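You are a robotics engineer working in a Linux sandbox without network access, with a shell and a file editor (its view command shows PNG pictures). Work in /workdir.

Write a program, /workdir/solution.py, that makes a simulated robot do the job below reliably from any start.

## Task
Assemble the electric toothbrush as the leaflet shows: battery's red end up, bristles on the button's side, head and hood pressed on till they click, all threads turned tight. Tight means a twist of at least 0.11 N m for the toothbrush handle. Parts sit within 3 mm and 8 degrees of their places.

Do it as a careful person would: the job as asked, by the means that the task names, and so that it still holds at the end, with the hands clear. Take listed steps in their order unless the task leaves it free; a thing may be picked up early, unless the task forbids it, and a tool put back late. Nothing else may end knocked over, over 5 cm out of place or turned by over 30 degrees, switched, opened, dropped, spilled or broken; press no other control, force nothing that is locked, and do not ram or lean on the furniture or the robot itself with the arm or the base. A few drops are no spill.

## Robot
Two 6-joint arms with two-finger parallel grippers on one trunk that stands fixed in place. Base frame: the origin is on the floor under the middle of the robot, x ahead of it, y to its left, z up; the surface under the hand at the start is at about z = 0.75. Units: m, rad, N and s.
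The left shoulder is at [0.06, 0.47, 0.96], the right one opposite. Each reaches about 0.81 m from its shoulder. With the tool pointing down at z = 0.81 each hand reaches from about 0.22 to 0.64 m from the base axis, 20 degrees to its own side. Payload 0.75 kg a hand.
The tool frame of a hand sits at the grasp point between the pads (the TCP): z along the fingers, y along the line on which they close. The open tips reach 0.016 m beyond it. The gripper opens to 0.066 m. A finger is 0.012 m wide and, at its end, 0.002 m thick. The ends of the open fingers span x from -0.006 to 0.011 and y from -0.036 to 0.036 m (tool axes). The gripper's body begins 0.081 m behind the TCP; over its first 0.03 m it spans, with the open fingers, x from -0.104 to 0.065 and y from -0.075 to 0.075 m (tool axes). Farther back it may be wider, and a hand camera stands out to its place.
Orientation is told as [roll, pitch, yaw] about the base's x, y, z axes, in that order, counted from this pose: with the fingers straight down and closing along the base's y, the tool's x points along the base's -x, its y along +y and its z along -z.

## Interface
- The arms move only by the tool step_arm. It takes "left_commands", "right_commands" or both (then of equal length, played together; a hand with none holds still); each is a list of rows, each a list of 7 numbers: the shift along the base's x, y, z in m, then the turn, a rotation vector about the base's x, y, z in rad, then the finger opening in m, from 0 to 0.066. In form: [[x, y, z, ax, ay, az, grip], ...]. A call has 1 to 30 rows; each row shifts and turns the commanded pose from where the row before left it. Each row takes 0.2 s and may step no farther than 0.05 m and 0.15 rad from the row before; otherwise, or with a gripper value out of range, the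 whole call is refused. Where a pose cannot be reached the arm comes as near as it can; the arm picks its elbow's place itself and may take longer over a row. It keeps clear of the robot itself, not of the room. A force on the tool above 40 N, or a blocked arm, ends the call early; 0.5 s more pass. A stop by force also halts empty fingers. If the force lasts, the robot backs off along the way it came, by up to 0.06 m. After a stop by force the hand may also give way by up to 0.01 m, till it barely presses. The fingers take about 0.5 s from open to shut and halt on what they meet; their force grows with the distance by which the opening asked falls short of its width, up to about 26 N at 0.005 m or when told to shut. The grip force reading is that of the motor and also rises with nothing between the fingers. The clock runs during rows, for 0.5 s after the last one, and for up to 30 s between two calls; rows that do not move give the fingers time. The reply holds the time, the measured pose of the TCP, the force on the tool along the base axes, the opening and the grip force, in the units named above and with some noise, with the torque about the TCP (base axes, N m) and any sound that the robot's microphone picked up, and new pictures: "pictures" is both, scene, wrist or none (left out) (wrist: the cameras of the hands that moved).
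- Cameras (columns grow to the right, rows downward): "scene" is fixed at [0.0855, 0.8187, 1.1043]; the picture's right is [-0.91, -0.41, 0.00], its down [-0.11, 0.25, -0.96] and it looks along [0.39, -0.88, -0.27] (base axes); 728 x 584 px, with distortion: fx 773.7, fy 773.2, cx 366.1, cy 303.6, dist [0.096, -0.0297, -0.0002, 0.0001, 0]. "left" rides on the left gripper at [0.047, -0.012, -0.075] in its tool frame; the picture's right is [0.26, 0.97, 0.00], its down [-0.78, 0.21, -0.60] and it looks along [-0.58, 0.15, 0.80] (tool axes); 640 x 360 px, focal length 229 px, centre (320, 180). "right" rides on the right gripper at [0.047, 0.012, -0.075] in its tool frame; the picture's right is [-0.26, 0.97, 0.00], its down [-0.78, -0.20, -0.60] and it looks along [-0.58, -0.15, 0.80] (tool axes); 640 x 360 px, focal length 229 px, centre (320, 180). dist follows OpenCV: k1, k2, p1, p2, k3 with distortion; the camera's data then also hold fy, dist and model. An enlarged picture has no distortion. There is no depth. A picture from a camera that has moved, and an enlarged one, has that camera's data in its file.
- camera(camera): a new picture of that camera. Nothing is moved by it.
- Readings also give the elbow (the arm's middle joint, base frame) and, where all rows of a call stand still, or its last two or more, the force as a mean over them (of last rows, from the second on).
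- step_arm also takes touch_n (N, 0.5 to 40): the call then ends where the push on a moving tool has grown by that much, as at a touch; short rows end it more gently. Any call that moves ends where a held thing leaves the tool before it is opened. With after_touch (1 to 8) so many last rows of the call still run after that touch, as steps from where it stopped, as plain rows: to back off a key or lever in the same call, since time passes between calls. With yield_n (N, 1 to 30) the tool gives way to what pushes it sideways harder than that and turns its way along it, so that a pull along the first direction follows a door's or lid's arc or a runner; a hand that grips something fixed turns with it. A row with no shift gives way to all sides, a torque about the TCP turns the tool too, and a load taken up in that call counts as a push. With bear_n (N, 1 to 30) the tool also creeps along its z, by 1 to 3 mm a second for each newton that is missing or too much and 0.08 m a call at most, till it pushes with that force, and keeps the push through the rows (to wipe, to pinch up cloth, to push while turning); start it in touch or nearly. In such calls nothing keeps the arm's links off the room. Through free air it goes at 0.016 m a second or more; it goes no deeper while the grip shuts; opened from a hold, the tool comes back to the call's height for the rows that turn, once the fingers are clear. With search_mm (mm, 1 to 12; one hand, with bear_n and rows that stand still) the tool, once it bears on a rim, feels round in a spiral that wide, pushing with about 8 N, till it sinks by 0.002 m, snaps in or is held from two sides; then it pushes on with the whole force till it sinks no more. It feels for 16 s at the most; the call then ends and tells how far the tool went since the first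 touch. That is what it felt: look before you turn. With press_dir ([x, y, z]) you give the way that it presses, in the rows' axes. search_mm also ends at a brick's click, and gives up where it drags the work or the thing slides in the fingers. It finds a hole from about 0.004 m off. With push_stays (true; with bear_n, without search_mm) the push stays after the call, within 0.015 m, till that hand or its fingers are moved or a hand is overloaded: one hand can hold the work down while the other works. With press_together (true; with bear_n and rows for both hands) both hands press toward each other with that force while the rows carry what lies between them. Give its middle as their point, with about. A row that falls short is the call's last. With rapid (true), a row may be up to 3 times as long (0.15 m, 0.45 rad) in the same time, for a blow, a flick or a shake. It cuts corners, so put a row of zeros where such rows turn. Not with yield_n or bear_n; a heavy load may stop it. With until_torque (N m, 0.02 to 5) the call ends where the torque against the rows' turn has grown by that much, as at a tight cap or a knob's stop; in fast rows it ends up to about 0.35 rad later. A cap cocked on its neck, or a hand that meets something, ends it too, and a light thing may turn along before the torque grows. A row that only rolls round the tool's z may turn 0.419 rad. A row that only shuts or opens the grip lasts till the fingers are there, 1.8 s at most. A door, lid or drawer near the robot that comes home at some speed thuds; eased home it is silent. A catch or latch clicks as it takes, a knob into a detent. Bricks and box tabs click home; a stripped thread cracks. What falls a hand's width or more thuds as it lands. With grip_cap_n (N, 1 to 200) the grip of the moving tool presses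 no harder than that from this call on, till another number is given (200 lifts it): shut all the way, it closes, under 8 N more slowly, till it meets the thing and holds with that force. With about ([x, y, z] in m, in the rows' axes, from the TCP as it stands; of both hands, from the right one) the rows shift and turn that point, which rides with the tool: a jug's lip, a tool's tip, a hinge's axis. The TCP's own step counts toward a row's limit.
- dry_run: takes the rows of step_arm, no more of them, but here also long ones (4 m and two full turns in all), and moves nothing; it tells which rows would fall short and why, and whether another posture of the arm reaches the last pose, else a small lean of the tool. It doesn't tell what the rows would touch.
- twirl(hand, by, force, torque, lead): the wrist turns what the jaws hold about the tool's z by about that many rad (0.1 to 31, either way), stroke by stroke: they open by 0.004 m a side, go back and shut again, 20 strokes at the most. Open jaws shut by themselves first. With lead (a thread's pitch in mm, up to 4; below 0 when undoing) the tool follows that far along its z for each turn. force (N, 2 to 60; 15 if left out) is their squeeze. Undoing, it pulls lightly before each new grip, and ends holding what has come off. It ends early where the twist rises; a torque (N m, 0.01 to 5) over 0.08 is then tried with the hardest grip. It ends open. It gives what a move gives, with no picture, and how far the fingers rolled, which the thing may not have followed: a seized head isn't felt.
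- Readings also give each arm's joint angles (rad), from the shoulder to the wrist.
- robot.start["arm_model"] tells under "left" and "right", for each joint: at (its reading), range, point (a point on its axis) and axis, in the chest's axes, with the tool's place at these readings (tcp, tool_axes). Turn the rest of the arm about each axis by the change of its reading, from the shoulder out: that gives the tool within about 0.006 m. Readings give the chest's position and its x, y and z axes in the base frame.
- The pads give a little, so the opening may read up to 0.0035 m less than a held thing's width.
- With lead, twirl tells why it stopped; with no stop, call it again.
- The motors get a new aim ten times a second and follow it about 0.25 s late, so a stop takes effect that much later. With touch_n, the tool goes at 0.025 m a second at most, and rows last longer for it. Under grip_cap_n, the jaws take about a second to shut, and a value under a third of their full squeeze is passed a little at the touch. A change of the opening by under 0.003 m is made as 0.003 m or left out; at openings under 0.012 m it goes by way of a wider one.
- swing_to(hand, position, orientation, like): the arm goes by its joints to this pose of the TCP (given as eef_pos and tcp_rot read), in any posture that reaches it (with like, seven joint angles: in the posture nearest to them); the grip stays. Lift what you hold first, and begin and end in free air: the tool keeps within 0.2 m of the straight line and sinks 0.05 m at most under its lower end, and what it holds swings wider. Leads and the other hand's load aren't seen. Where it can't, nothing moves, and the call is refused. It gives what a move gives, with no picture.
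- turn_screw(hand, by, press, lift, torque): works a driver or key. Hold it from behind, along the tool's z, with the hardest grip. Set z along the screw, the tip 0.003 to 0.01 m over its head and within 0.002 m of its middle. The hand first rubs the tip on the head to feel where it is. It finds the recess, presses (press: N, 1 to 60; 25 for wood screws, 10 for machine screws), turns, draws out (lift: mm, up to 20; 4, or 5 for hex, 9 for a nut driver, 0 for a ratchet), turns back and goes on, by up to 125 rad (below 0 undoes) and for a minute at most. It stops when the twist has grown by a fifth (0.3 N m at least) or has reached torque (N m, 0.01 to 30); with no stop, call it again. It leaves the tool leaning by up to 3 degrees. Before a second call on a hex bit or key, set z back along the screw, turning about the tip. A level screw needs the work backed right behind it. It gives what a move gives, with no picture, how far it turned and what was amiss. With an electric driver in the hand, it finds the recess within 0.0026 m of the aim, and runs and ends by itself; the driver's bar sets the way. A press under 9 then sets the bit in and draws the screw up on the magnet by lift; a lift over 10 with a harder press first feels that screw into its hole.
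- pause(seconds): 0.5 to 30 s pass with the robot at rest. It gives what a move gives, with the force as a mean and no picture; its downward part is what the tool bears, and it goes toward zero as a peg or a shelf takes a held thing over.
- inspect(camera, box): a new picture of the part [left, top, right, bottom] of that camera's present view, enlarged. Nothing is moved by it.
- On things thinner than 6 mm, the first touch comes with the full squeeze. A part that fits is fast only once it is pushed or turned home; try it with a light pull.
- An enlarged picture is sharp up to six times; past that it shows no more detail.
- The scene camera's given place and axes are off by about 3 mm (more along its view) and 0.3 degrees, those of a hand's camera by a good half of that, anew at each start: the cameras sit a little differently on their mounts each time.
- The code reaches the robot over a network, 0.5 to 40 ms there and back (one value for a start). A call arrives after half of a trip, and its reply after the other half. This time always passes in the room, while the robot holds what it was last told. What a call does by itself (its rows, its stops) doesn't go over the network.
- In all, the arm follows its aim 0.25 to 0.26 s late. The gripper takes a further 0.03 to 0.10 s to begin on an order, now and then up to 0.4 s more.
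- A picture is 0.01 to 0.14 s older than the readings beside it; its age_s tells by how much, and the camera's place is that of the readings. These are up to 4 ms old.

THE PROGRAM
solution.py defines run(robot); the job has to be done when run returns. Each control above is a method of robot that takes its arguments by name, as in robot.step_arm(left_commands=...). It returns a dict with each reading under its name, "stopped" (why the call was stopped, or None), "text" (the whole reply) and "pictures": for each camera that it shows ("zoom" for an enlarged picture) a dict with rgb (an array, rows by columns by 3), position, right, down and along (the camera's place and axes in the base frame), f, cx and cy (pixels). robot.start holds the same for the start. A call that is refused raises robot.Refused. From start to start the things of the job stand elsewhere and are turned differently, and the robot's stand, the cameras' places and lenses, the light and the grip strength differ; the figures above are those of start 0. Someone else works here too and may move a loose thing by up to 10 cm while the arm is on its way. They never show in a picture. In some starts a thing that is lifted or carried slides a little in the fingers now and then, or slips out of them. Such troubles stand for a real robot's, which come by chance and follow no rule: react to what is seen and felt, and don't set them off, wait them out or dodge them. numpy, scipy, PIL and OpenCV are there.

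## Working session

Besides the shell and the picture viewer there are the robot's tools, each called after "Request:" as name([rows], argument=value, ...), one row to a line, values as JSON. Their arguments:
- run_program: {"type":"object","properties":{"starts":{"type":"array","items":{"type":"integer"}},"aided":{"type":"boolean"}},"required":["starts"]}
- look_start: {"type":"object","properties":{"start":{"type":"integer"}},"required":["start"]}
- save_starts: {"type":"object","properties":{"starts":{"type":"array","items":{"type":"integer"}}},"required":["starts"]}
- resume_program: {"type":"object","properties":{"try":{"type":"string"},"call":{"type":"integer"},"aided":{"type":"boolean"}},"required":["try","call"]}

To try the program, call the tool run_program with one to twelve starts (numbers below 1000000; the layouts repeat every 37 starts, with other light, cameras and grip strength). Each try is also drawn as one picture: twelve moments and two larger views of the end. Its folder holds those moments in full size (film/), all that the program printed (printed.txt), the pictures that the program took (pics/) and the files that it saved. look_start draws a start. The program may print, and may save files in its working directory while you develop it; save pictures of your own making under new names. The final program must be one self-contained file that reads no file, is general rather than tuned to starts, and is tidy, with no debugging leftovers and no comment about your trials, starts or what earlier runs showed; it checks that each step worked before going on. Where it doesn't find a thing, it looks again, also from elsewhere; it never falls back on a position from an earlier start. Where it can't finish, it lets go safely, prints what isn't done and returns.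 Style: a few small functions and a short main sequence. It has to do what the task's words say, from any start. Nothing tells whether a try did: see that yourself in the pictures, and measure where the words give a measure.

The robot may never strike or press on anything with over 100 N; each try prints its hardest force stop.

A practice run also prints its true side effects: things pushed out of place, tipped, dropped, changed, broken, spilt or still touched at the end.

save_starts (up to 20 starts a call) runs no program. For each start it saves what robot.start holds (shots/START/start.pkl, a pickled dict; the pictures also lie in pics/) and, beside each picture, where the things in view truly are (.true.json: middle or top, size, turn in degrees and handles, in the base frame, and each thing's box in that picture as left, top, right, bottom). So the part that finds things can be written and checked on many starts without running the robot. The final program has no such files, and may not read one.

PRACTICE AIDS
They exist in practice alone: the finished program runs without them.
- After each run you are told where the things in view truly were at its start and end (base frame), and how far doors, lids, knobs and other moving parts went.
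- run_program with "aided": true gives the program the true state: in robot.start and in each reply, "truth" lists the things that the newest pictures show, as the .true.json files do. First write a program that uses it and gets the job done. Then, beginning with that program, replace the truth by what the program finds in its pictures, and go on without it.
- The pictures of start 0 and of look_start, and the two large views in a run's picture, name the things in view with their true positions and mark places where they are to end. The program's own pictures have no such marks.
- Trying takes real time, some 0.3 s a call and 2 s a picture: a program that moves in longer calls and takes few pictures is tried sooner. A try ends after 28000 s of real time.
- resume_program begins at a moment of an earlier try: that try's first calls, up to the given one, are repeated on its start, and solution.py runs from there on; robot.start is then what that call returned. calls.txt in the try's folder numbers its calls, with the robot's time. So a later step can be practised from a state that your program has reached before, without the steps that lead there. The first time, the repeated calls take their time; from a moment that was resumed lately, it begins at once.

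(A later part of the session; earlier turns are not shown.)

```bash
cd /workdir && cat src/e_arm.py src/f_bench.py
```

```text
# --------------------------------------------------------------------- arms

WIDE = 66 * MM
PLAY = np.array([2, 13, 8, 4, 5, 3]) * 1e-3
STIFFNESS = np.array([150, 300, 250, 60, 130, 20])
BIAS_SPREAD = np.r_[[0.003] * 3, [0.006] * 3, [0.025] * 6, [0.03, 0.03, 0.05, 0.1, 0.1, 0.01], [0.0007] * 3, [0.004] * 3]

# Balls (x, y, z, radius) in the tool's frame; a finger's y counts from its pad.
FINGER_BALLS = np.array([(0.5, 1, 14, 1.7), (7.5, 1, 14, 1.7), (-1, 2.5, 8, 2.8), (8, 2.5, 8, 2.8), (-3, 5, 0, 4.5),
                         (9, 5, 0, 4.5), (-4, 8, -10, 7), (9, 8, -10, 7), (-6, 12, -22, 10), (11, 12, -22, 10),
                         (-8, 16, -36, 14), (14, 16, -36, 14), (-10, 17, -58, 16), (11, 17, -58, 16)]) * MM
HAND_BALLS = np.array([(x, y, -91, 24) for x in (-13, 13) for y in (-60, -30, 0, 30, 60)]
                      + [(50, -8, -76, 23), (50, 8, -76, 23), (42, 0, -105, 28), (-55, 0, -110, 35), (-87, 0, -110, 38),
                         (0, 0, -125, 42), (0, 0, -165, 48), (0, 0, -205, 52)]) * MM
FINGER_HULLS = [np.array(hull) * MM for hull in (
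    [(-1, 0, 15), (9, 0, 15), (9, 3, 15), (16, 1, -22), (16.5, 18, -22), (-14, 3, -22), (-14, 18, -22)],
    [(x, y, z) for y in (4, 24) for x, z in ((15, -22), (21, -27), (25, -33), (25.5, -39), (23, -46),
                                             (-14, -22), (-22, -40), (-22, -68), (22, -68))])]


class Arm(Chain):
    """An arm whose soft joints, and whose readings' errors, are allowed for."""

    def __init__(self, robot, side, mirror):
        super().__init__([0.06, -0.47 * mirror, 0.96], mirror)
        self.robot, self.side, self.grip = robot, side, WIDE
        self.note(robot.start)
        self.aim, self.sag, self.drift = self.reading, np.array([0, -16, -7, 0, 0, 0]) * 1e-3, np.zeros(6)
        self.lens = View(robot.start["pictures"][side])
        self.mount = self.told_mount = self.lens.T = inv(self.reading) @ self.lens.T
        for hull in self.finger_hulls(pose()):
            self.lens.cover(hull)
        self.bias, self.doubt, self.sightings, self.tweak = 0 * BIAS_SPREAD, np.diag(BIAS_SPREAD ** 2), [], pose()
        self.load = self.hold = None

    def note(self, reply):
        position, angles, joints, self.gap = (reply[f"{self.side}_{key}"]
                                              for key in ("eef_pos", "tcp_rot", "joint angles", "finger_gap"))
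        self.reply, self.q = reply, np.delete(joints, 2)
        self.reading = pose(position, Rotation.from_euler("xyz", angles).as_matrix() @ TOOL_DOWN)

    # What the readings mean

    def model(self, q, bias=None):
        """Where the tool truly is at these joint readings."""
        bias = self.bias if bias is None else bias
        axes, points, T = self.frames(q)
        lever = np.cross(axes, spot(T, -0.1)[..., None, :] - points)[..., 2]
        T = self.tool(q + bias[6:12] + bias[12:18] * lever)
        return nudge(T, bias[:6], self.shoulder) @ pose(bias[18:21], turn(bias[21:]))

    def error(self, q):
        return inv(self.tool(q)) @ self.model(q) @ self.tweak

    @property
    def T(self):
        return self.reading @ self.error(self.q)

    def reach(self, T, bend=None):
        """The joint readings at which the tool truly is at T; NaN where out of reach."""
        bend = np.sign(self.q[4]) if bend is None else bend
        q = self.solve(T, bend, stretch=True)
        for _ in range(3):
            told = T @ inv(self.error(q))
            q = self.solve(told, bend, stretch=True)
        return self.solve(told, bend)

    def sensitivity(self, q):
        """How the camera's pose follows from each term of the bias."""
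        C = self.model(q) @ self.mount
        return np.stack([offset(self.model(q, self.bias + d) @ self.mount, C, C[:3, 3]) * 1e5
                         for d in np.eye(len(self.bias)) * 1e-5], 1)

    def calibrate(self):
        """Fit the bias to all views whose true pose was found."""
        scatter = np.diag(np.repeat([0.6 * MM, 0.12 * DEG], 3) ** 2)
        self.tweak = pose()
        for _ in range(3):
            H, g = np.diag(BIAS_SPREAD ** -2.0), -self.bias / BIAS_SPREAD ** 2
            for view in self.sightings:
                C = view.reading @ self.error(view.q) @ self.mount
                J = self.sensitivity(view.q)
                weighted = J.T @ inv(inv(view.certainty) + scatter)
                H, g = H + weighted @ J, g + weighted @ offset(view.T, C, C[:3, 3])
            self.doubt = inv(H)
            self.bias = self.bias + self.doubt @ g

    def place_camera(self, view):
        """Give a view of this hand's camera its likely true pose."""
        view.q, view.reading = self.q, view.T @ inv(self.told_mount)
        view.T = view.expected = view.reading @ self.error(self.q) @ self.mount
        view.about = view.T[:3, 3]
        J = self.sensitivity(self.q)
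        view.root = np.linalg.cholesky(J @ self.doubt @ J.T + np.diag(np.repeat([MM, 0.25 * DEG], 3) ** 2))

    def trust(self, view):
        """Take the pose found for this view as true, for moves near it."""
        self.tweak = self.tweak @ inv(view.reading @ self.error(view.q)) @ view.T @ inv(self.mount)

    def find_fingers(self, view):
        """Find from the open fingers how the camera sits on the hand."""
        view.free[:], view.maps = 1, {}
        view.expect(self.mount, self.mount[:3, 3], (1.7, 1.7, 1.7, 0.15, 0.15, 0.15))
        if register(view, OPEN_FINGERS, pose()) > 0.5:
            self.mount = self.lens.T = view.T
            return True

    def balls(self, q, gap):
        """Centres and radii of balls that enclose the arm."""
        finger = FINGER_BALLS + (0, gap / 2, 0, 0)
        local = np.vstack([finger, finger * (1, -1, 1, 1), HAND_BALLS])
        joints = self.frames(q)[1]
        forearm = joints[..., 2:3, :] + np.linspace(0, 0.85, 5)[:, None] * (joints[..., 3:4, :] - joints[..., 2:3, :])
        centres = np.concatenate([place(self.model(q) @ self.tweak, local[:, :3]), forearm], -2)
        return centres, np.r_[local[:, 3], [0.06] * 5]

    def finger_hulls(self, T):
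        return [place(T, (hull + Y * self.gap / 2) * (1, side, 1)) for hull in FINGER_HULLS for side in (1, -1)]

    # Moving

    def act(self, control, aim, **arguments):
        try:
            self.note(getattr(self.robot, control)(**arguments))
        except self.robot.Refused as refusal:
            raise Mishap(f"the {self.side} arm refused a move: {refusal}")
        self.aim = aim
        if self.reply["stopped"] or any("out of reach" in key for key in self.reply):
            self.aim = self.reading
            raise Mishap(f"the {self.side} arm stopped: {self.reply['stopped'] or 'out of reach'}")

    def lead(self, q, before):
        """The aim that brings the joints to q: past it by their sag, and by their play in the way they go."""
        self.drift = np.where(np.abs(q - before) > 1e-3, np.sign(q - before), self.drift)
        return q + self.sag + PLAY * self.drift

    def learn_sag(self, aim, before):
        went = np.abs(self.q - before) > 3 * PLAY
        self.sag = np.where(went, np.clip(aim - self.q - PLAY * self.drift, -0.05, 0.05), self.sag)

    def swing(self, q):
        before, aim = self.q, self.lead(q, self.q)
        T = self.tool(aim)
        self.act("swing_to", T, hand=self.side, position=T[:3, 3].tolist(), like=np.insert(aim, 2, 0).tolist(),
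                 orientation=Rotation.from_matrix(T[:3, :3] @ TOOL_DOWN).as_euler("xyz").tolist())
        self.learn_sag(aim, before)

    def follow(self, aims, **options):
        for first in range(0, len(aims), 30):
            way = [self.aim, *aims[first:first + 30]]
            rows = [[*offset(b, a, a[:3, 3]).round(9).tolist(), self.grip] for a, b in zip(way, way[1:])]
            self.act("step_arm", way[-1], **{self.side + "_commands": rows}, **options)

    def glide(self, *goals, pace=8 * MM):
        """Go in straight lines through these true poses."""
        T, q, aims = self.T, self.q, []
        for goal in goals:
            step = offset(goal, T, T[:3, 3])
            count = int(max(norm(step[:3]) / pace, norm(step[3:]) / 0.08)) + 1
            for following in self.reach(nudge(T, np.linspace(0, step, count + 1)[1:], T[:3, 3])):
                if not np.abs(following - q).max() < 0.5:
                    raise Mishap(f"the {self.side} arm cannot go straight there")
                aims.append(self.lead(following, q))
                q = following
            T = goal
        self.follow(self.tool(aims))

    def shift(self, *steps, pace=8 * MM):
        """Shift the aim without turning it, which the arm follows the most finely."""
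        T, aims = self.T, [self.aim]
        told = self.tool(self.reach(moved(T, np.vstack([0 * Z, np.eye(3) * MM]))))[:, :3, 3]
        for step in np.array(steps) @ (told[1:] - told[0]) / MM:
            if not np.isfinite(step).all():
                raise Mishap(f"the {self.side} arm is stretched out")
            count = int(norm(step) / pace) + 1
            aims += list(moved(aims[-1], np.linspace(0, step, count + 1)[1:]))
        self.follow(aims[1:])

    def miss(self, T, point):
        return place(T, point) - place(self.T, point)

    def advance(self, T, point, way, stride, within=np.inf, give=7 * MM):
        """Go step by step along the way till a point of the tool is at its place in T, to within some distance
        sideways, or till it lags by the give. Gives how far short it is."""
        lag, miss = 0, self.miss(T, point)
        for _ in range(40):
            left, off = miss @ way, across(miss, way)
            if left < 0.5 * MM and norm(off) < within or lag > give:
                break
            step = np.clip(left, 0, stride)
            self.shift(way * step + 0.7 * off)
            miss = self.miss(T, point)
            lag = max(0.9 * lag + step - (left - miss @ way), 0)
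        return miss @ way

    def settle(self, T, point, way, within):
        """Bring a point of the tool to its place in T, arriving along the way, so that friction acts alike."""
        miss = self.miss(T, point)
        if norm(offset(T, self.T, T[:3, 3])[3:]) > 1.2 * DEG or norm(across(miss, way)) > 4 * MM or miss @ way < -2.5 * MM:
            self.glide(moved(T, -way * 30 * MM), moved(T, -way * 12 * MM))
        self.advance(T, point, way, 3 * MM, within, 12 * MM)

    def fingers(self, opening, **options):
        self.grip = float(np.clip(opening, 0, WIDE))
        self.follow([self.aim], **options)


# ------------------------------------------------- the bench and ways over it

LANDMARKS = ("leaflet", "battery board", "head board")
STAND = [(pose((0, 0, 0.6)), np.array([0.19, 0.7, 0.24]), 0)] + [
    (pose((0.06, y, 0.9)), Z * 0.1, 0.09) for y in (0.47, -0.47)]
UNEXPLORED = (pose((0.5, 0, DESK)), np.array([0.5, 0.7, 0.1]), 0)
PARKED = np.array([0.2, -0.35, 1.75, 0, 1.5, 0.2])
SIGHT = unit([-0.18, 0, 1])


def distance(solids, points):
    """How far each point is from the nearest solid."""
    least = np.full(points.shape[:-1], np.inf)
    for T, half, radius in solids:
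        a, b, c = np.moveaxis(np.abs((points - T[:3, 3]) @ T[:3, :3]) - half, -1, 0)
        side = np.hypot(np.maximum(a, 0), np.maximum(b, 0)) + np.minimum(np.maximum(a, b), 0) - radius
        least = np.minimum(least, np.hypot(np.maximum(side, 0), np.maximum(c, 0)) + np.minimum(np.maximum(side, c), 0))
    return least


def core(shape, count=7):
    """Points on a part's axis, from end to end."""
    return np.linspace(0, shape.height, count)[:, None] * Z


def envelope(shape, T, low=0, high=np.inf):
    """Points round a part, between two heights."""
    heights = np.linspace(max(low, 0), min(high, shape.height), 3)[:, None, None]
    return place(T, (heights * Z + shape.radius * 1.1 * heading(np.arange(6) * np.pi / 3)).reshape(-1, 3))


def awkwardness(q):
    """A cost for postures near the joints' limits, a stretched elbow or a straight wrist; inf beyond them."""
    cost = (0.3 * q[..., 3] ** 2 + 0.03 * q[..., 5] ** 2 + 8 * np.maximum(0.7 - np.abs(q[..., 4]), 0) ** 2
            + 2 * np.maximum(1.0 - q[..., 2], 0) ** 2)
    allowed = ((q > LOW + 0.1) & (q < HIGH - 0.1)).all(-1) & (q[..., 2] > 0.55) & (np.abs(q[..., 4]) > 0.25)
    return np.where(allowed, cost, np.inf)


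def postures(arm, T):
    """The easier of the two postures for each true pose, and its cost."""
    q = np.stack([arm.reach(T, bend) for bend in (1, -1)])
    cost = awkwardness(q)
    return np.where((cost[0] <= cost[1])[..., None], *q), cost.min(0)


class Bench:
    """The arms and what is known of the things before them."""

    def __init__(self, robot):
        self.robot = robot
        self.arms = [Arm(robot, "left", -1), Arm(robot, "right", 1)]
        self.shapes, self.at, self.scene_fix = dict(SHAPES), {}, pose()
        self.fixed = STAND + [UNEXPLORED]

    def other(self, arm):
        return self.arms[arm is self.arms[0]]

    def group(self, names):
        return Group([(self.shapes[name], T) for name, T in self.at.items() if name in names])

    def room(self, points, skip=()):
        """How far each point is from the desk and from the things on it."""
        solids = self.fixed + self.group(set(self.at) - set(skip)).solids
        return np.minimum(distance(solids, points), points[..., 2] - DESK)

    def clearance(self, arm, q, gap, skip=()):
        """How far the arm is from all things in each posture; its body is counted a little larger."""
        centres, radii = arm.balls(q, gap)
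        return (self.room(centres, skip) - radii - np.clip(radii - 8 * MM, 0, 4 * MM)).min(-1)

    def leeway(self, arm, q):
        """The clearance with the arm's load and the other arm counted in."""
        least = self.clearance(arm, q, arm.gap)
        if arm.load:
            shape = self.shapes[arm.load]
            axis = place(arm.model(q) @ arm.tweak @ arm.hold, core(shape))
            least = np.minimum(least, self.room(axis).min(-1) - shape.radius)
        return np.minimum(least, self.between_arms(arm, q))

    def between_arms(self, arm, q):
        (mine, r), (theirs, s) = arm.balls(q, arm.gap), self.other(arm).balls(self.other(arm).q, WIDE)
        return (norm(mine[..., r > 0.012, None, :] - theirs[s > 0.012]) - s[s > 0.012] - r[r > 0.012, None]).min(
            (-1, -2)) - 0.03

    def route(self, arm, goal):
        """Postures that lead to the goal by the lowest clear way, or None."""
        ends = np.array([arm.q, goal])
        tools, spare = arm.model(ends), self.leeway(arm, ends)

        def clear(a, b):
            q = np.linspace(a, b, int(np.abs(a - b).max() / 0.035) + 3)
            away = norm(arm.model(q)[:, None, :3, 3] - tools[:, :3, 3])
            return (self.leeway(arm, q) > np.minimum((spare - 2 * MM + 0.2 * away).min(1), 20 * MM)).all()

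        def detours(q, T):
            inward = unit(across(arm.shoulder - T[:3, 3], Z))
            steps = np.array([Z * up + inward * back for up in (0.03, 0.06, 0.1, 0.15, 0.22) for back in (0, 0.06, 0.15)])
            ways = zip(norm(steps), arm.reach(moved(T, steps), np.sign(q[4])))
            return [(0, q)] + [(c, w) for c, w in ways if ((w > LOW) & (w < HIGH)).all() and clear(q, w)]

        if self.between_arms(arm, goal) < 0:
            return None
        if clear(*ends):
            return [goal]
        outs, ins = (detours(q, T) for q, T in zip(ends, tools))
        for _, a, b in sorted(((c + d, a, b) for c, a in outs for d, b in ins), key=lambda way: way[0]):
            if clear(a, b):
                return [q for q in (a, b) if np.abs(q - ends).max(1).min() > 0] + [goal]

    def travel(self, arm, goal):
        way = self.route(arm, goal)
        if way is None and np.abs(self.other(arm).q - PARKED).max() > 0.1 and goal is not PARKED:
            self.travel(self.other(arm), PARKED)
            way = self.route(arm, goal)
        if way is None:
            raise Mishap(f"the {arm.side} arm has no clear way")
        for q in way:
            arm.swing(q)

    def area(self, step):
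        """A grid over the desk in front of the leaflet and beside it."""
        grid = np.mgrid[-0.46:0.46:step, -0.34:0:step, :1].reshape(3, -1).T
        points = place(self.at["leaflet"], grid)
        return points[distance(self.group(["leaflet"]).solids, points + Z * 5 * MM) > 3 * MM]

    def viewpoints(self, arm, points, near, far, count=600):
        """Clear postures from which the hand's camera sees one of the points above its fingers, and their costs."""
        point = RNG.choice(np.reshape(points, (-1, 3)), count)
        swing, tilt, roll, away = RNG.uniform((-1.2, -0.2, -np.pi, near), (1.2, 1.5, np.pi, far), (count, 4)).T
        R = spin(Z, bearing(point - arm.shoulder) + swing) @ spin(Y, -tilt) @ TOOL_DOWN @ spin(Z, roll)
        sight = unit(SIGHT + RNG.normal(size=(count, 3)) * 0.07) * away[:, None]
        q, cost = postures(arm, pose(point, R) @ pose(-arm.mount[:3, 3] - sight))
        q, cost = q[cost < 2], cost[cost < 2]
        clear = self.clearance(arm, q, WIDE) > 0.025
        return q[clear], cost[clear]

    def in_sight(self, arm, eyes, point, skip):
        """Whether nothing but the skipped things lies between the point and each eye."""
        line = point + np.linspace(0.08, 1, 24)[:, None] * (eyes[:, None] - point)
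        other = self.other(arm)
        centres, radii = other.balls(other.q, other.gap)
        return (self.room(line, skip) > MM).all(1) & (norm(line[:, :, None] - centres) > radii).all((1, 2))

    def watch(self, arm, region, near, far, merit, skip):
        """Bring the hand's camera to where it sees a region of points from the direction of most merit."""
        point = region.mean(0)
        q, cost = self.viewpoints(arm, point, near, far, 3000)
        tools = arm.model(q)
        eyes = place(tools, arm.mount[:3, 3])
        shown = arm.lens.pixels(arm.lens.project(place(inv(tools), region)))[2].mean(1)
        cost += 0.2 * np.abs(q - arm.q).max(1) - merit(eyes - point) - 4 * shown
        cost += 2 * ~self.in_sight(arm, eyes, point, skip) + 10 * (self.between_arms(arm, q) < 0.02)
        self.travel_to_any(arm, q[np.argsort(cost)[:4]])

    def travel_to_any(self, arm, goals):
        for goal in goals:
            try:
                return self.travel(arm, goal)
            except Mishap:
                pass
        raise Mishap(f"the {arm.side} arm found no place to look from")

    # Pictures

    def picture(self, arm=None, region=None):
        """A view from a hand's camera, or the scene camera; enlarged to a region of points, or None if it misses it."""
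        camera = arm.side if arm else "scene"
        if region is None:
            view = View(self.robot.camera(camera=camera)["pictures"][camera])
        else:
            lens, in_hand = arm.lens, place(inv(arm.T), region)
            uv = np.clip(lens.project(in_hand), 0, lens.size)
            if lens.depth(in_hand).max() < 0 or np.ptp(uv, axis=0).min() == 0:
                return None
            half = lens.size / 2 * np.clip(((np.ptp(uv, axis=0) + 10) / lens.size).max(), 1 / 6, 1)
            middle = np.clip((uv.min(0) + uv.max(0)) / 2, half, lens.size - half)
            box = np.rint(np.r_[middle - half, middle + half]).astype(int).tolist()
            view = View(self.robot.inspect(camera=camera, box=box)["pictures"]["zoom"])
        if arm:
            arm.place_camera(view)
        else:
            view.told = view.T
            view.T = view.expected = self.scene_fix @ view.T
        self.cover_arms(view, arm, np.inf if region is None else view.depth(region.mean(0)))
        return view

    def cover_arms(self, view, owner, depth):
        ring = heading(np.arange(10) * np.pi / 5) @ view.T[:3, :3].T
        for arm in self.arms:
            if arm is owner:
                hulls = arm.finger_hulls(view.T @ inv(arm.mount))
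            else:
                hulls = [c + r * ring for c, r in zip(*arm.balls(arm.q, arm.gap)) if r > 15 * MM] + arm.finger_hulls(arm.T)
                hulls = [hull for hull in hulls if view.depth(hull.mean(0)) < depth]
            for hull in hulls:
                view.cover(hull)
```

```bash
cd /workdir && cat src/g_find.py src/h_survey.py src/i_parts.py
```

```text
# ----------------------------------------------------------- finding things

TEAL, WOOD, ORANGE, RED = (0.64, -0.3, 0.01), (0.81, 0.11, 0.15), (0.65, 0.28, 0.21), (0.65, 0.38, 0.04)
PINE, BLACK = (0.55, -0.17, 0), (0.48, 0.01, 0.02)
WHITE, IVORY, GLASS = (1, 0.01, 0.03), (0.88, 0.04, 0.05), (0.89, -0.04, 0.03)
# Where a thing has which tone: a point (mm), how far out from it toward the eye, and the tone.
SWATCHES = {
    "leaflet": [((x, -94 + up / 2, 3 + up * 0.866), 0, tone) for x, up, tone in (
        (-165, 165, TEAL), (-135, 165, TEAL), (-150, 190, TEAL), (109, 63, PINE), (191, 63, PINE), (150, 22, PINE),
        (150, 104, PINE), (-180, 50, WHITE), (-80, 50, WHITE), (20, 160, WHITE), (120, 220, WHITE))],
    "battery board": [((x, y, 8), 0, WOOD) for x in (-55, 0, 55) for y in (-25, 25)],
    "head board": [((x, y, 8), 0, WOOD) for x in (-80, -25, 25, 80) for y in (-25, 25)],
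    "foot": [((0, 0, z), 15.5, TEAL) for z in (8, 16)],
    "battery": [((0, 0, 8), 7, BLACK), ((0, 0, 24), 7, BLACK), ((0, 0, 41), 7, RED), ((0, 0, 45), 7, RED)],
    "handle": [((0, 0, z), 13, WHITE) for z in (10, 35, 68)],
    "ring": [((0, 0, z), 8, ORANGE) for z in (3, 6)],
    "head": [((0, 0, 8), 6, IVORY), ((0, 0, 20), 4, IVORY), ((0, -3, 55), 3, (0.78, -0.07, -0.04))],
    "hood": [((0, 0, z), 12, GLASS) for z in (12, 42, 72)],
}
HOMES = {"battery": ("battery board", (-35, 0, 8)), "handle": ("battery board", (35, 0, 8)),
         "ring": ("head board", (-60, 0, 16)), "head": ("head board", (0, 0, 8)), "hood": ("head board", (60, 0, 8))}


def likeness(views, name, poses):
    """How well the pictures' colours suit the thing at each pose, from 0 to 1."""
    total = count = 0
    for view in views:
        for point, radius, tone in SWATCHES[name]:
            point = place(poses, np.array(point) * MM)
            point = point + radius * MM * unit(across(view.T[:3, 3] - point, poses[:, :3, 2]))
            u, v, seen = view.pixels(view.project(point))
            total = total + seen * np.exp(-0.5 * norm((view.tone[v, u] - tone) / (0.22, 0.09, 0.07)) ** 2)
            count = count + seen
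    return total / (count + 0.5)


def ground(bench, points):
    """The points set down on the desk, or on the board that is there."""
    planks = [bench.group([name]).solids[0] for name in LANDMARKS[1:] if name in bench.at]
    flat = points * (1, 1, 0) + Z * DESK
    return flat + Z * 8 * MM * (distance(planks, flat + Z * 7 * MM) < MM)[..., None]


def home(bench, name):
    board, point = HOMES[name]
    return bench.at[board] @ pose(np.array(point) * MM)


def standing(bench, name, points):
    if name == "leaflet":
        return pose(points[:, None], spin(Z, np.arange(-114, -65, 3) * DEG)).reshape(-1, 4, 4)
    if name in LANDMARKS:
        return pose(points[:, None], spin(Z, np.arange(0, 360, 6) * DEG)).reshape(-1, 4, 4)
    return pose(ground(bench, points))


def lying(bench, name, points):
    shape = SHAPES[name]
    half = heading(np.arange(0, 360, 10) * DEG) * shape.height / 2
    middle = ground(bench, points)[:, None]
    a, b = (ground(bench, middle + side * half) for side in (-1, 1))
    for end in (a, b):
        end[..., 2] = np.maximum(end[..., 2], middle[..., 2]) + shape.radius
    return along(a, b - a).reshape(-1, 4, 4)


def busy(views, points, radius):
    """How much edge the views show round each point."""
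    total = count = 0
    for view in views:
        edges = view.edge_maps(6).max(0).astype(np.float32)
        u, v, seen = view.pixels(view.project(points))
        size = int(2 * radius * view.f / max(np.median(view.depth(points)), 0.1)) + 1
        total, count = total + cv2.blur(edges, (size, size))[v, u] * seen, count + seen
    return total / (count + 0.5)


def best_of(poses, scores, count):
    return poses[np.argsort(-scores)[:count]]


def candidates(bench, name, views, points):
    """The likeliest poses of a thing over these points of the desk, each unlike those before."""
    shape, pale = bench.shapes[name], name in ("handle", "head", "hood")
    poses = standing(bench, name, points)
    if name in HOMES:
        lively = busy(views, ground(bench, points) + Z * shape.radius, 1.3 * shape.radius)
        poses = np.concatenate([poses, lying(bench, name, best_of(points, lively, 1800))])
    others = set(bench.at) - {name} - set(LANDMARKS[1:] * (name not in LANDMARKS))
    poses = poses[distance(bench.group(others).solids, spot(poses, min(shape.height / 2, 0.04))) > 4 * MM]
    poses = best_of(poses, likeness(views, name, poses), len(poses) // (3 if pale else 20) + 200)
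    if name == "head":
        poses = best_of(poses, rate(views, shape, poses, 8), 1000)
        poses = spun(poses[:, None], np.arange(8) * np.pi / 4).reshape(-1, 4, 4)
    if name in HOMES and HOMES[name][0] in bench.at:
        yield home(bench, name)
    poses = best_of(poses, rate(views, shape, poses, 8) * np.sqrt(likeness(views, name, poses)), 600)
    marks = [(0, 0, 0), (0, 0, shape.height), (shape.radius * (name in LANDMARKS), 0, 0)]
    while len(poses):
        yield poses[0]
        poses = poses[norm(place(poses, marks) - place(poses[0], marks)).max(1) > max(12 * MM, shape.radius / 4)]


def resting(bench, name, T, across_mm, tilt):
    """A guess for a thing that rests near a pose."""
    shape = bench.shapes[name]
    if T[2, 2] > 0.9:
        return Guess(T, spot(T), (across_mm, across_mm, 0.3, 0.1, 0.1, tilt), shape)
    return Guess(T, spot(T, shape.height / 2), (across_mm, across_mm, 3, tilt, tilt, tilt), shape)


def find(bench, name, views, points):
    """Scores from 0 to 1 with the poses at which the views may show a thing, the best first."""
    results = []
    for _, T in zip(range(10), candidates(bench, name, views, points)):
        body = resting(bench, name, T, 4, 2 if name in LANDMARKS else 6)
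        support = hunt(views, body, 300, 1, 5)
        results.append((support * np.sqrt(likeness(views, name, body.T[None])[0]), body.T))
    return sorted(results, key=lambda result: -result[0])


# ------------------------------------------------------------ getting to know

def take_bearings(bench, arm):
    """A wide view, which also teaches the arm its errors if the landmarks are found in it."""
    view = bench.picture(arm)
    landmarks = bench.group(LANDMARKS + ("foot",))
    body = Guess(pose(), view.about, (1e-3,) * 6, landmarks)
    if register(view, landmarks, pose(), 2500) > 0.25:
        adjust([view], [body], (2,))
        arm.sightings.append(view)
        arm.calibrate()
        return view


def scan(bench, arm, count):
    """Go to postures that differ and that show the most of the desk, and yield at each."""
    points = bench.area(0.03)
    interest = np.exp(-(norm(points - arm.shoulder) / 0.8) ** 6) * (1 + 3 * (points[:, 0] < bench.at["leaflet"][0, 3] - 0.09))
    visited = np.empty((0, 6))
    for _ in range(count):
        q, cost = bench.viewpoints(arm, points[interest > np.median(interest)], 0.26, 0.38)
        in_hand = place(inv(arm.model(q)), points)
        shown = arm.lens.pixels(arm.lens.project(in_hand))[2] * np.minimum(0.33 / norm(in_hand - arm.mount[:3, 3]), 1) ** 2
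        gain = shown @ interest
        novelty = norm((q[:, None] - visited) * (2, 1, 1, 1, 1, 0.3)).min(1, initial=1.3)
        best = np.argsort(0.5 * cost - 3 * gain / gain.max() - novelty)[:3]
        bench.travel_to_any(arm, q[best])
        interest, visited = interest * (1 - 0.7 * shown[best[0]]), np.vstack([visited, arm.q])
        yield


def grid(xs, ys, step):
    return np.mgrid[slice(*xs, step), slice(*ys, step), :1].reshape(3, -1).T + Z * DESK


def spot_landmarks(bench, views):
    """Note the leaflet, the boards and the foot where the views show them."""
    for name in ("leaflet", "head board", "battery board", "foot"):
        if name == "leaflet":
            points = grid((0.4, 0.85), (-0.35, 0.45), 0.011)
        else:
            points = bench.area(4 * MM if name == "foot" else 8 * MM)
        score, T = find(bench, name, views, points)[0]
        bench.at.pop(name, None)
        if score > 0.24:
            bench.at[name] = T
        elif name == "leaflet":
            return False
    return len(bench.at) > 2


def fit_together(bench, views):
    bodies = {name: resting(bench, name, T, 4, 1) for name, T in bench.at.items()}
    adjust(views, list(bodies.values()), (5, 4, 4, 3, 3, 2.5, 2, 2, 2))
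    bench.at = {name: body.T for name, body in bodies.items()}


def survey(bench):
    """Look the bench over from several places, which also calibrates both arms."""
    for posture in (None, PARKED):
        for arm in bench.arms * (posture is not None):
            bench.travel(arm, posture)
        views = [bench.picture()]
        if spot_landmarks(bench, views):
            break
    else:
        raise Mishap("the leaflet and the boards are not to be seen")
    fingertips = np.array([(10, 50, 16), (10, -50, 16), (-15, 0, -20)]) * MM
    for arm in bench.arms:
        known = False
        for _ in scan(bench, arm, 5):
            known = known or arm.find_fingers(bench.picture(arm, place(arm.T, fingertips)))
            views.append(take_bearings(bench, arm))
        bench.travel(arm, PARKED)
    views = [view for view in views[1:] if view] + [bench.picture()]
    fit_together(bench, views)
    spot_landmarks(bench, views)
    fit_together(bench, views)
    bench.scene_fix = views[-1].T @ inv(views[-1].told)
    for arm in bench.arms:
        arm.calibrate()
    return views


# ------------------------------------------------------ keeping track of parts

class Lost(Mishap):
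    """A thing is not where it was thought to be."""


def end_for_end(shape, T):
    return T @ pose(Z * shape.height, spin(X, np.pi))


def sight(bench, arm, name):
    """Fit a resting thing in an enlarged picture. Gives the view if it shows the thing clearly."""
    shape = bench.shapes[name]
    view = bench.picture(arm, envelope(shape, bench.at[name]))
    if view is None:
        return None
    body = resting(bench, name, bench.at[name], 3, 4)
    support, = match([view], [body])
    LOG('sight', name, view, [body], support)
    if support > 0.33 and likeness([view], name, body.T[None])[0] > 0.2:
        bench.at[name] = body.T
        return view


def examine(bench, name):
    """Look at a loose part from two sides to be sure of it, and of which end is which."""
    shape, views = bench.shapes[name], []
    arm = min(bench.arms, key=lambda arm: norm(arm.shoulder - spot(bench.at[name])) + 9 * bool(arm.load))
    for _ in range(4):
        T = bench.at[name]
        before = [view.T[:3, 3] - spot(T) for view in views]
        bench.watch(arm, envelope(shape, T), 0.16, 0.24, lambda d: 1.5 * norm(across(unit(d), T[:3, 2])) ** 2 + np.min(
            [angle(d, b) for b in before] + [0 * d[:, 0] + 0.8], 0) * 2, [name])
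        view = sight(bench, arm, name)
        if view is None and not views:
            return False
        views += [view] * bool(view)
        fits = []
        for U in (bench.at[name], end_for_end(shape, bench.at[name]))[:1 + (name == "hood")]:
            body = resting(bench, name, U, 2, 3)
            if U[2, 2] < -0.9:
                body.root = resting(bench, name, bench.at[name], 2, 3).root
            fits.append((np.mean([hunt([view], body, 1000) for view in views]), body))
        fits.sort(key=lambda fit: -fit[0])
        adjust(views, [fits[0][1]], (8, 6, 4, 3, 2, 2))
        bench.at[name] = fits[0][1].T
        LOG('examine', name, view, [fits[0][1]], [round(f[0],2) for f in fits])
        if name != "hood" or len(views) > 1 and fits[0][0] - fits[1][0] > 0.035:
            break
    return True


def search(bench, name, views):
    """Find a loose part in the views, and check the likeliest places closely."""
    tried = []
    bench.at.pop(name, None)
    for score, T in find(bench, name, views, bench.area(5 * MM)):
        middle = spot(T, SHAPES[name].height / 2)
        if score > 0.15 and len(tried) < 3 and all(norm(middle - point) > 0.03 for point in tried):
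            tried.append(middle)
            bench.at[name] = T
            if examine(bench, name):
                return True
            del bench.at[name]
    return False


# ------------------------------------------------------------ choosing a grip

# The heights at which a part may be held, its thickness there, and the height of its seat above the desk (mm).
PARTS = {"foot": ((30,), 21, 0), "battery": ((41, 37), 14.2, 10), "handle": ((36, 28, 68), 27.5, 24),
         "ring": ((4.5,), 16.5, 107), "head": ((20, 15), 10, 115), "hood": ((48, 36, 64), 24, 99)}
SPINS = np.arange(48) * np.pi / 24
STAND_OFF = 45 * MM


def opening(name):
    return (PARTS[name][1] + 12) * MM


def grips(name):
    """The part's pose in the tool's frame for each way to hold it, and their costs."""
    tilt, height, depth = (a.ravel() for a in np.meshgrid(np.array([-90, -70, -55, -45, -30, 0, 20, 35, 45, 55, 62, 70, 80, 90]) * DEG,
                                                          PARTS[name][0], (5, 9, 12)))
    holds = pose((3 * X + depth[:, None] * Z) * MM, spin(Y, np.pi + tilt)) @ pose(-Z * height[:, None] * MM)
    cost = np.abs(tilt - 45 * DEG) + (tilt < 0) + 0.06 * depth + 0.015 * np.abs(height - PARTS[name][0][0])
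    fits = distance(SHAPES[name].solids, place(inv(holds), HAND_BALLS[:, :3])) > HAND_BALLS[:, 3] + 3 * MM
    return holds[fits.all(1)], cost[fits.all(1)]


def effort(bench, arm, name, parts, holds, rise):
    """What it costs to have the tool at each part pose with each hold, to rise from there and to draw back."""
    tools = parts @ inv(holds)
    shape, tools = tools.shape[:-2], tools.reshape(-1, 4, 4)
    q, cost = postures(arm, tools)
    back = -tools[:, :3, 2]
    for shift, spare in ((0 * back, 0), (back * STAND_OFF / 2, 2 * MM), (back * STAND_OFF, 6 * MM), (0 * back + Z * rise, 2 * MM)):
        k = np.flatnonzero(cost < 8)
        if len(k):
            there = arm.reach(moved(tools[k], shift[k]), np.sign(q[k, 4]))
            room = bench.clearance(arm, there, opening(name), [name]) - spare
            cost[k] += 0.4 * awkwardness(there) + np.where(room > 0, 0.6 * np.exp(-room / (3 * MM)), np.inf)
            cost[k] += np.where(np.abs(there - q[k]).max(1) < 0.8, 0, np.inf)
    return np.where(cost < 8, cost, np.inf).reshape(shape)


def efforts(bench, arm, name, T, rise=45 * MM):
    """The effort at a part's pose for every grip (rows) and every spin round the part (columns)."""
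    return effort(bench, arm, name, spun(T, SPINS), grips(name)[0][:, None], rise)


def seat(bench, name):
    return bench.at["foot"] @ lift(PARTS[name][2])


def headroom(bench, name):
    """How far above its seat a part is brought."""
    return bench.shapes["foot"].height - PARTS[name][2] * MM + 30 * MM


def choose_grip(bench, name, goal, rise):
    """The arm, and the part's pose in its tool, that best take a part to a goal; and the cost."""
    holds, liking = grips(name)
    best = np.inf, None, None
    for arm in bench.arms:
        take, put = efforts(bench, arm, name, bench.at[name]), efforts(bench, arm, name, goal, rise)
        cost = liking[:, None] + take + (put if name == "head" else put.min(1, keepdims=True))
        h, s = np.unravel_index(cost.argmin(), cost.shape)
        if cost[h, s] < best[0]:
            best = cost[h, s], arm, spun(holds[h], -SPINS[s])
    return best


# ---------------------------------------------------------- taking and placing

def grip_point(arm):
    """Where the held part's axis passes between the pads, in the tool's frame."""
    return spot(arm.hold, ((3 * X + 9 * Z) * MM - spot(arm.hold)) @ arm.hold[:3, 2])


def pick(bench, arm, name, hold):
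    def grasp():
        T = bench.at[name]
        return T @ inv(hold)

    planned = bench.at[name]
    arm.fingers(opening(name))
    bench.travel(arm, postures(arm, grasp() @ lift(-STAND_OFF / MM))[0])
    view = sight(bench, arm, name)
    if view is None:
        raise Lost(name)
    arm.trust(view)
    arm.hold = hold
    T, point = grasp(), grip_point(arm)
    way = T[:3, 2]
    arm.glide(moved(T, -way * 24 * MM))
    arm.advance(moved(T, -way * 8 * MM), point, way, 5 * MM, 1.5 * MM, 15 * MM)
    short = arm.advance(T, point, way, 3 * MM, 1.2 * MM)
    LOG('grasp', name, miss=arm.miss(T, point) * 1e3, turn=offset(T, arm.T, point)[3:] / DEG)
    arm.fingers(0)
    LOG('gap', name, gap=arm.gap * 1e3, force=arm.reply[arm.side + '_grasp_force'])
    if not -5 < arm.gap / MM - PARTS[name][1] < 4:
        raise Lost(name)
    arm.hold, arm.load = inv(arm.T) @ bench.at.pop(name), name
    arm.advance(moved(arm.T, Z * 8 * MM), point, Z, 4 * MM, give=25 * MM)
    arm.advance(moved(arm.T, Z * 32 * MM), point, Z, 8 * MM, give=25 * MM)


def held(arm, slide):
    """A guess for the part in the hand, which may have slid by some millimetres."""
    T = arm.T @ arm.hold
    side = unit(across(arm.T[:3, 1], T[:3, 2]))
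    axes = np.stack([np.cross(side, T[:3, 2]), side, T[:3, 2]], 1)
    return Guess(T, place(arm.T, grip_point(arm)), (slide, 0.7, slide, 1, 1.5 * slide, 1), SHAPES[arm.load], axes)


def check_load(bench, arm):
    """See how the part lies in the fingers."""
    view = bench.picture(arm, envelope(SHAPES[arm.load], arm.T @ arm.hold))
    for slide in (1.5, 5):
        body = held(arm, slide)
        support = hunt([view], body, 1000 * int(slide + 1), 5, 8)
        LOG('load', arm.load, view, [body], support, change=offset(body.T, body.expected, body.about) * np.repeat([1e3, 1 / DEG], 3))
        if support > 0.4:
            break
    if support > 0.3:
        arm.hold = inv(arm.T) @ body.T


def measure(bench, arm):
    """See, with both hands' cameras, how the held part stands to the toothbrush."""
    stack = bench.shapes["foot"]
    part, base = held(arm, 1.5), resting(bench, "foot", bench.at["foot"], 2, 0.1)
    low = min(spot(part.T)[2] - DESK, stack.height) - 35 * MM
    region = np.vstack([envelope(part.shape, part.T, high=50 * MM), envelope(stack, base.T, low)])
    views = [bench.picture(a, region) for a in (arm, bench.other(arm))]
    supports = match(views, [part, base])
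    arm.trust(views[0])
    change = offset(inv(arm.T) @ part.T, arm.hold, grip_point(arm)) * np.repeat([1e3, 1 / DEG], 3)
    arm.hold, bench.at["foot"] = inv(arm.T) @ part.T, base.T
    for view in views:
        LOG('measure', arm.load, view, [part, base], supports, **({} if view is views[0] else dict(change=change, off=(spot(part.T) - spot(base.T)) * 1e3, tilt=part.T[:2, 2] / DEG)))
    return supports


def upright_at(arm, T):
    """The tool's pose, near its present one, that has the held part at T; round parts may be spun."""
    now = arm.T @ arm.hold
    if arm.load == "head":
        return T @ inv(arm.hold)
    return pose(spot(T), arc(now[:3, 2], T[:3, 2]) @ now[:3, :3]) @ inv(arm.hold)


def carry(bench, arm, goal, rise):
    """Bring the held part over its goal."""
    parts = spun(goal, SPINS[:1 if arm.load == "head" else None])
    cost = effort(bench, arm, arm.load, parts, arm.hold, rise)
    if np.isinf(cost.min()):
        raise Mishap(f"the {arm.load} cannot be put in its place as it is held")
    return postures(arm, moved(parts[cost.argmin()], Z * rise) @ inv(arm.hold))[0]


def align(bench, arm, height):
    """Hold the part upright on the toothbrush's axis, with its lower end at this height above the desk."""
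    for _ in range(5):
        supports = measure(bench, arm)
        if min(supports) < 0.2:
            raise Lost("foot" if supports[1] < supports[0] else arm.load)
        T, tip = upright_at(arm, bench.at["foot"] @ lift(height)), spot(arm.hold)
        miss = arm.miss(T, tip)
        if norm(miss[:2]) < 0.6 * MM and abs(miss[2]) < 4 * MM and norm(offset(T, arm.T, tip)[3:]) < 1.5 * DEG:
            return
        arm.settle(T, tip, -Z, 0.45 * MM)


def let_go(bench, arm):
    name, arm.load = arm.load, None
    arm.fingers(opening(name))
    arm.shift(-arm.T[:3, 2] * STAND_OFF)


def bring(bench, arm):
    """Carry the held part over the toothbrush, with the other hand's camera watching from the side."""
    name, top = arm.load, bench.shapes["foot"].height
    bench.travel(arm, carry(bench, arm, seat(bench, name), headroom(bench, name)))
    own = across(place(arm.T, arm.mount[:3, 3]) - spot(bench.at["foot"]), Z)
    region = envelope(SHAPES[name], bench.at["foot"] @ pose(Z * (top - 20 * MM)), high=70 * MM)
    bench.watch(bench.other(arm), region, 0.2, 0.33, lambda d: 3 * np.abs(np.cross(unit(own), unit(d))[:, 2]) - 4 * norm(d), ["foot"])
    check_load(bench, arm)
```

```bash
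cd /workdir && cat dev/dbg.py dev/b.sh dev/x.sh dev/p.sh dev/show.sh dev/e8.py dev/e9.py dev/t2.py; ls runs
```

```text
import pickle, glob, json, sys, time
np.set_printoptions(precision=3, suppress=True, linewidth=200)
def bright(rgb): return np.clip((rgb[:,:,::-1]/max(np.percentile(rgb,98),20))**.75*255,0,255).astype('uint8').copy()
def overlay(view,items,zoom=1,im=None,r=12):
    im=bright(view.rgb) if im is None else im
    im[view.free==0,0]=90
    if zoom!=1: im=cv2.resize(im,None,fx=zoom,fy=zoom,interpolation=cv2.INTER_CUBIC)
    for shape,T in items:
        _,uv,n,seen=(a[0] for a in trace(view,shape,T[None]))
        if seen.sum()==0: continue
        miss,clear=view.nearest_edges(uv[seen],n[seen],2.5)
        for p,m,c in zip(uv[seen],miss,clear):
            cv2.circle(im,tuple(np.round(((p+.5)*zoom-.5)*16).astype(int).tolist()),r,(0,255,0) if c>.25 and abs(m)<1.5 else (0,0,255),-1,cv2.LINE_AA,4)
    return im
def tile(ims,cols,path,size=None):
    if size: ims=[cv2.resize(i,None,fx=min(size[0]/i.shape[1],size[1]/i.shape[0]),fy=min(size[0]/i.shape[1],size[1]/i.shape[0]),interpolation=cv2.INTER_AREA) for i in ims]
    H=max(i.shape[0] for i in ims); W=max(i.shape[1] for i in ims)
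    ims=[np.pad(i,((0,H-i.shape[0]),(0,W-i.shape[1]),(0,0))) for i in ims]; ims+=[ims[0]*0]*(-len(ims)%cols)
    cv2.imwrite(path,np.vstack([np.hstack(ims[i:i+cols]) for i in range(0,len(ims),cols)]))
NAMES={'toothbrush leaflet':'leaflet','battery board':'battery board','brush head board':'head board','toothbrush foot':'foot','toothbrush battery':'battery','toothbrush handle':'handle','colour ring':'ring','brush head':'head','toothbrush hood':'hood'}
def truth(s):
    th={}
    for c in ('scene','left','right'):
        for t in json.load(open(f'/workdir/shots/{s%37}/pics/000_{c}.true.json'))['things']: 
            if t['name'] in NAMES: th[NAMES[t['name']]]=t
    return th
def tpose(t): return pose([*t['centre'][:2],t['centre'][2]-t['size'][2]/2],turn(Z*t['yaw']*DEG))
read=lambda r,h: pose(r[h+'_eef_pos'],Rotation.from_euler('xyz',r[h+'_tcp_rot']).as_matrix()@TOOL_DOWN)
def freeze(v): return {k:x for k,x in v.__dict__.items() if k not in('tone','maps','unclaimed')}
def thaw(d):
    T=d['T']; v=View(dict(rgb=d['rgb'],f=d['f'],cx=d['centre'][0]+.5,cy=d['centre'][1]+.5,position=T[:3,3],right=T[:3,0],down=T[:3,1],along=T[:3,2]))
    v.__dict__.update({k:x for k,x in d.items() if k not in('grain',)}); return v
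def grid_near(c,r,s): return grid((c[0]-r,c[0]+r),(c[1]-r,c[1]+r),s)
class Counted:
    def __init__(s,robot): s.r=robot; s.n=0; s.Refused=robot.Refused; s.start=robot.start
    def __getattr__(s,k):
        f=getattr(s.r,k)
        def g(**a):
            s.n+=1; s.last=f(**a); return s.last
        return g
View.__getstate__=freeze
View.__setstate__=lambda s,d: s.__dict__.update(thaw(d).__dict__)
import copyreg, traceback
def _pk(o): return dict(o.__dict__)
def keep(bench,tag):
    r=bench.robot; d=dict(at=bench.at,scene_fix=bench.scene_fix,n=r.n,more={k:v for k,v in bench.__dict__.items() if k not in('robot','arms','shapes','at','scene_fix','fixed','dbg')},
        arms=[{k:(v if k!='sightings' else [dict(T=x.T,reading=x.reading,q=x.q,certainty=x.certainty) for x in v]) for k,v in a.__dict__.items() if k not in('robot','lens','reply')}|{'lens':freeze(a.lens)} for a in bench.arms])
    pickle.dump(d,open(f'keep_{tag}.pkl','wb')); print(f'[{tag} @{r.n}]')
def restore(robot,path):
    import types
    d=pickle.load(open(path,'rb')); b=Bench.__new__(Bench); b.robot=robot; b.shapes=dict(SHAPES); b.at=d['at']; b.scene_fix=d['scene_fix']; b.fixed=list(STAND); b.arms=[]; b.__dict__.update(d['more']); robot.n=d['n']
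    for x in d['arms']:
        a=Arm.__new__(Arm); a.__dict__.update(x); a.robot=robot; a.lens=thaw(x['lens']); a.sightings=[types.SimpleNamespace(**s) for s in x['sightings']]; a.note(robot.start); b.arms.append(a)
    return b
def guarded(f):
    def run(robot):
        try: f(Counted(robot))
        except Exception as e: print('EXC',repr(e)[:300],[(t.name,t.lineno) for t in traceback.extract_tb(e.__traceback__)[-5:]])
    return run
def save_views(path,views,extra=None): pickle.dump(([freeze(v) for v in views],extra),open(path,'wb'))
def load_views(path):
    V,x=pickle.load(open(path,'rb')); return [thaw(v) for v in V],x
PICS=[]; QUIET=set()
def LOG(tag,name,view=None,bodies=(),value=None,**kw):
    f=lambda v: np.round(np.array(v,float),2 if np.abs(v).max()<1.001 else 1).tolist()
    if view is not None:
        n=len(PICS); PICS.append(1)
        im=overlay(view,[(b.shape,b.T) for b in bodies],r=14); cv2.putText(im,f'{n} {tag} {name}',(5,20),0,.7,(0,255,255),2); cv2.imwrite(f'v{n:03d}.jpg',im)
        pickle.dump((freeze(view),[(b.T,b.expected) for b in bodies]),open(f'v{n:03d}.pkl','wb'))
    open('log.txt','a').write(' '.join([str(len(PICS)-1) if view is not None else '-',tag,name]+([str(f(value))] if value is not None else [])+[f'{k}={f(v)}'.replace(' ','') for k,v in kw.items()])+'\n')

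_adv=Arm.advance
def _advance(s,T,point,way,*a,**k):
    L=[]; f=s.shift
    def sh(*x,**y):
        f(*x,**y); m=s.miss(T,point)*1e3; L.append(f'{m@way:.1f}/{norm(across(m,way)):.1f}')
    s.shift=sh
    try: return _adv(s,T,point,way,*a,**k)
    finally: del s.shift; open('log.txt','a').write('   adv '+' '.join(L)+'\n')
Arm.advance=_advance
_act=Arm.act
def _act2(s,control,aim,**k):
    try: return _act(s,control,aim,**k)
    finally:
        x={a:b for a,b in s.reply.items() if not a.startswith(('left','right','chest','time_s','text','pictures','truth')) and b}
        if x: open('log.txt','a').write(f'   !{s.robot.n} {control} {x}\n')
Arm.act=_act2
def peek(bench,arm,tag,low=0,high=.2):
    st=bench.shapes['foot']; v=bench.picture(arm,place(bench.at['foot'],np.array([(x,y,z) for x in(-.02,.02) for y in(-.02,.02) for z in(low,high)])))
    LOG(tag,'',v,[])
def true_now(bench,*names):
    r=bench.robot.camera(camera='scene'); open('log.txt','a').write('   truth '+str([(NAMES[t['name']],t['centre'],t['yaw'],t['tilt']) for t in r['truth'] if NAMES.get(t['name']) in names])+'\n')
#!/bin/bash
cd /workdir; cat src/[a-y]_*.py dev/dbg.py "$@" > solution.py; python3 -m pyflakes solution.py 2>/dev/null | grep -v "imported but\|redefinition" | head; python3 -c "import ast;ast.parse(open('solution.py').read())"
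#!/bin/bash
# run a dev script on top of the library
cd /workdir; cat src/[a-y]_*.py dev/dbg.py "$1" > tmp/_x.py; shift; python3 tmp/_x.py "$@"
#!/bin/bash
cd /workdir; cat src/[a-y]_*.py dev/dbg.py "$1" > tmp/_x.py; shift; export OMP_NUM_THREADS=1 OPENBLAS_NUM_THREADS=1
(python3 tmp/_x.py 0 "$@" > tmp/o0 2>&1 & python3 tmp/_x.py 1 "$@" > tmp/o1 2>&1; wait); cat tmp/o0 tmp/o1
#!/bin/bash
# show.sh run cols n1 n2 ... : tile logged views
cd /workdir; python3 - "$@" <<'EOF2'
import sys,cv2,glob,numpy as np
run=glob.glob('runs/'+sys.argv[1]+'*')[0]; cols=int(sys.argv[2]); ns=[int(a) for a in sys.argv[3:]]
fs=[f'{run}/v{n:03d}.jpg' for n in ns] if ns else sorted(glob.glob(run+'/v*.jpg'))
W=min(1500//cols,728); ims=[cv2.imread(f) for f in fs]; ims=[cv2.resize(i,(W,W*9//16),interpolation=cv2.INTER_AREA) for i in ims]; ims+=[ims[0]*0]*(-len(ims)%cols)
cv2.imwrite('tmp/a.png',np.vstack([np.hstack(ims[i:i+cols]) for i in range(0,len(ims),cols)]))
EOF2
def main(robot):
    bench=Bench(robot); views=survey(bench); save_views('survey.pkl',views,dict(bench.at))
    th={NAMES[t['name']]:t for t in robot.start['truth'] if t['name'] in NAMES}
    for n in ('ring','battery','handle','hood'):
        sc,T=find(bench,n,views,grid_near(th[n]['centre'],.02,.005) if n in th else bench.area(.005)); bench.at[n]=T
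    bench.at['head']=bench.at['head board']@lift(8); bench.fixed=list(STAND)
    keep(bench,'survey'); out=[]
    for n,k in (('hood',3),('head',4),('handle',2)):
        T=bench.at[n]; sh=SHAPES[n]; c=spot(T,sh.height/2); arm=min(bench.arms,key=lambda a:norm(a.shoulder-c)); seen=[]
        for i in range(k):
            bench.watch(arm,c,.15,.2,lambda d: 2*np.min([angle(d,s) for s in seen]+[0*d[:,0]+1.2],0)+(1.5*(1-np.abs(unit(d)@T[:3,2]))),[n])
            seen.append(place(arm.T,arm.mount[:3,3])-c)
            v=bench.picture(arm,np.concatenate([place(T,core(sh,2)+d*sh.radius*1.5) for d in (X,-X,Y,-Y)]))
            out.append(v)
        bench.travel(arm,PARKED)
    save_views('close.pkl',out,bench.at)
run=guarded(main)
def main(robot):
    bench=restore(robot,f'/workdir/runs/014_start49/keep_picked.pkl'); arm=bench.arms[1]; name='battery'
    bring(bench,arm); measure(bench,arm); keep(bench,'brought')
    rad=unit(across(spot(bench.at['foot'])-arm.shoulder,Z)); side=np.cross(Z,rad); B=np.array([rad,side,Z])
    def tell(tag): print(tag,(B@(spot(arm.T@arm.hold)-spot(bench.at['foot']))*1e3).round(1),end=' ')
    for trial,(dr,ds) in enumerate([(0,0),(-1,0),(-1,0),(-2,0),(0,1),(-1,0),(0,0),(2,0),(0,2),(-2,-2)]):
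        T=moved(upright_at(arm,bench.at['foot']@lift(41)),(rad*dr+side*ds)*MM); tip=spot(arm.hold)
        arm.glide(moved(arm.T,Z*.02),moved(T,Z*.035),moved(T,Z*.02)); arm.advance(T,tip,-Z,2.5*MM,give=15*MM)
        print('\n',(dr,ds),end=' '); tell('')
        if trial<7:
            for k in range(7):
                arm.shift(-Z*.003); tell('')
                if spot(arm.T@arm.hold)[2]<DESK+.028: break
        else:
            arm.shift(-Z*.007); tell('')
            r=robot.step_arm(right_commands=[[0,0,0,0,0,0,0]]*3,bear_n=5,search_mm=4,press_dir=[0,0,-1]); arm.note(r); arm.aim=arm.reading; tell('S'); print(r['text'].split('chest axes')[1][60:400],r['stopped'])
        f=spot(bench.at['foot']); measure(bench,arm); tell('M'); print('foot',(B@(spot(bench.at['foot'])-f)*1e3).round(1)[:2],end='')
        arm.advance(moved(arm.T,Z*(DESK+.04-spot(arm.T@arm.hold)[2])),tip,Z,4*MM,give=30*MM); measure(bench,arm)
run=guarded(main)
class R:
    Refused=KeyError
ims=[]
for f in sorted(glob.glob('runs/01[012]*/survey.pkl'))[int(sys.argv[1])::2]:
    s=int(f.split('start')[1].split('/')[0]); V,at=pickle.load(open(f,'rb')); V=[thaw(v) for v in V[1:]]
    r=R(); r.start=pickle.load(open(f'shots/{s%37}/start.pkl','rb')); b=Bench(r); th=truth(s); b.at=dict(at); t0=time.time(); out=f'{s:2d}'
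    for n in ('ring','battery','head','handle','hood'):
        res=find(b,n,V,b.area(.005)); sc,T=res[0]; b.at[n]=T; c=spot(T,SHAPES[n].height/2)
        other=[x for x,U in res if norm(spot(U,SHAPES[n].height/2)-c)>.025]+[0]
        e=norm(c-th[n]['centre']) if n in th else 0
        out+=f' | {sc:.2f}/{other[0]:.2f} {e*1e3:3.0f}{"X" if e>.012 else " "}'
    print(out,round(time.time()-t0))
002_start1
004_start1
005_start0
006_start2
006_start3
006_start7
007_start3
007_start4
007_start7
008_start0
009_start1
010_start37
011_start39
011_start40
011_start41
011_start42
011_start43
011_start44
011_start45
011_start46
011_start47
011_start48
011_start49
011_start52
012_start42
012_start43
012_start45
012_start46
012_start48
013_start37
013_start42
013_start49
013_start52
014_start49
015_start49
016_start49
017_start49
018_start48
018_start49
019_start48
019_start49
020_start49
021_start49
```

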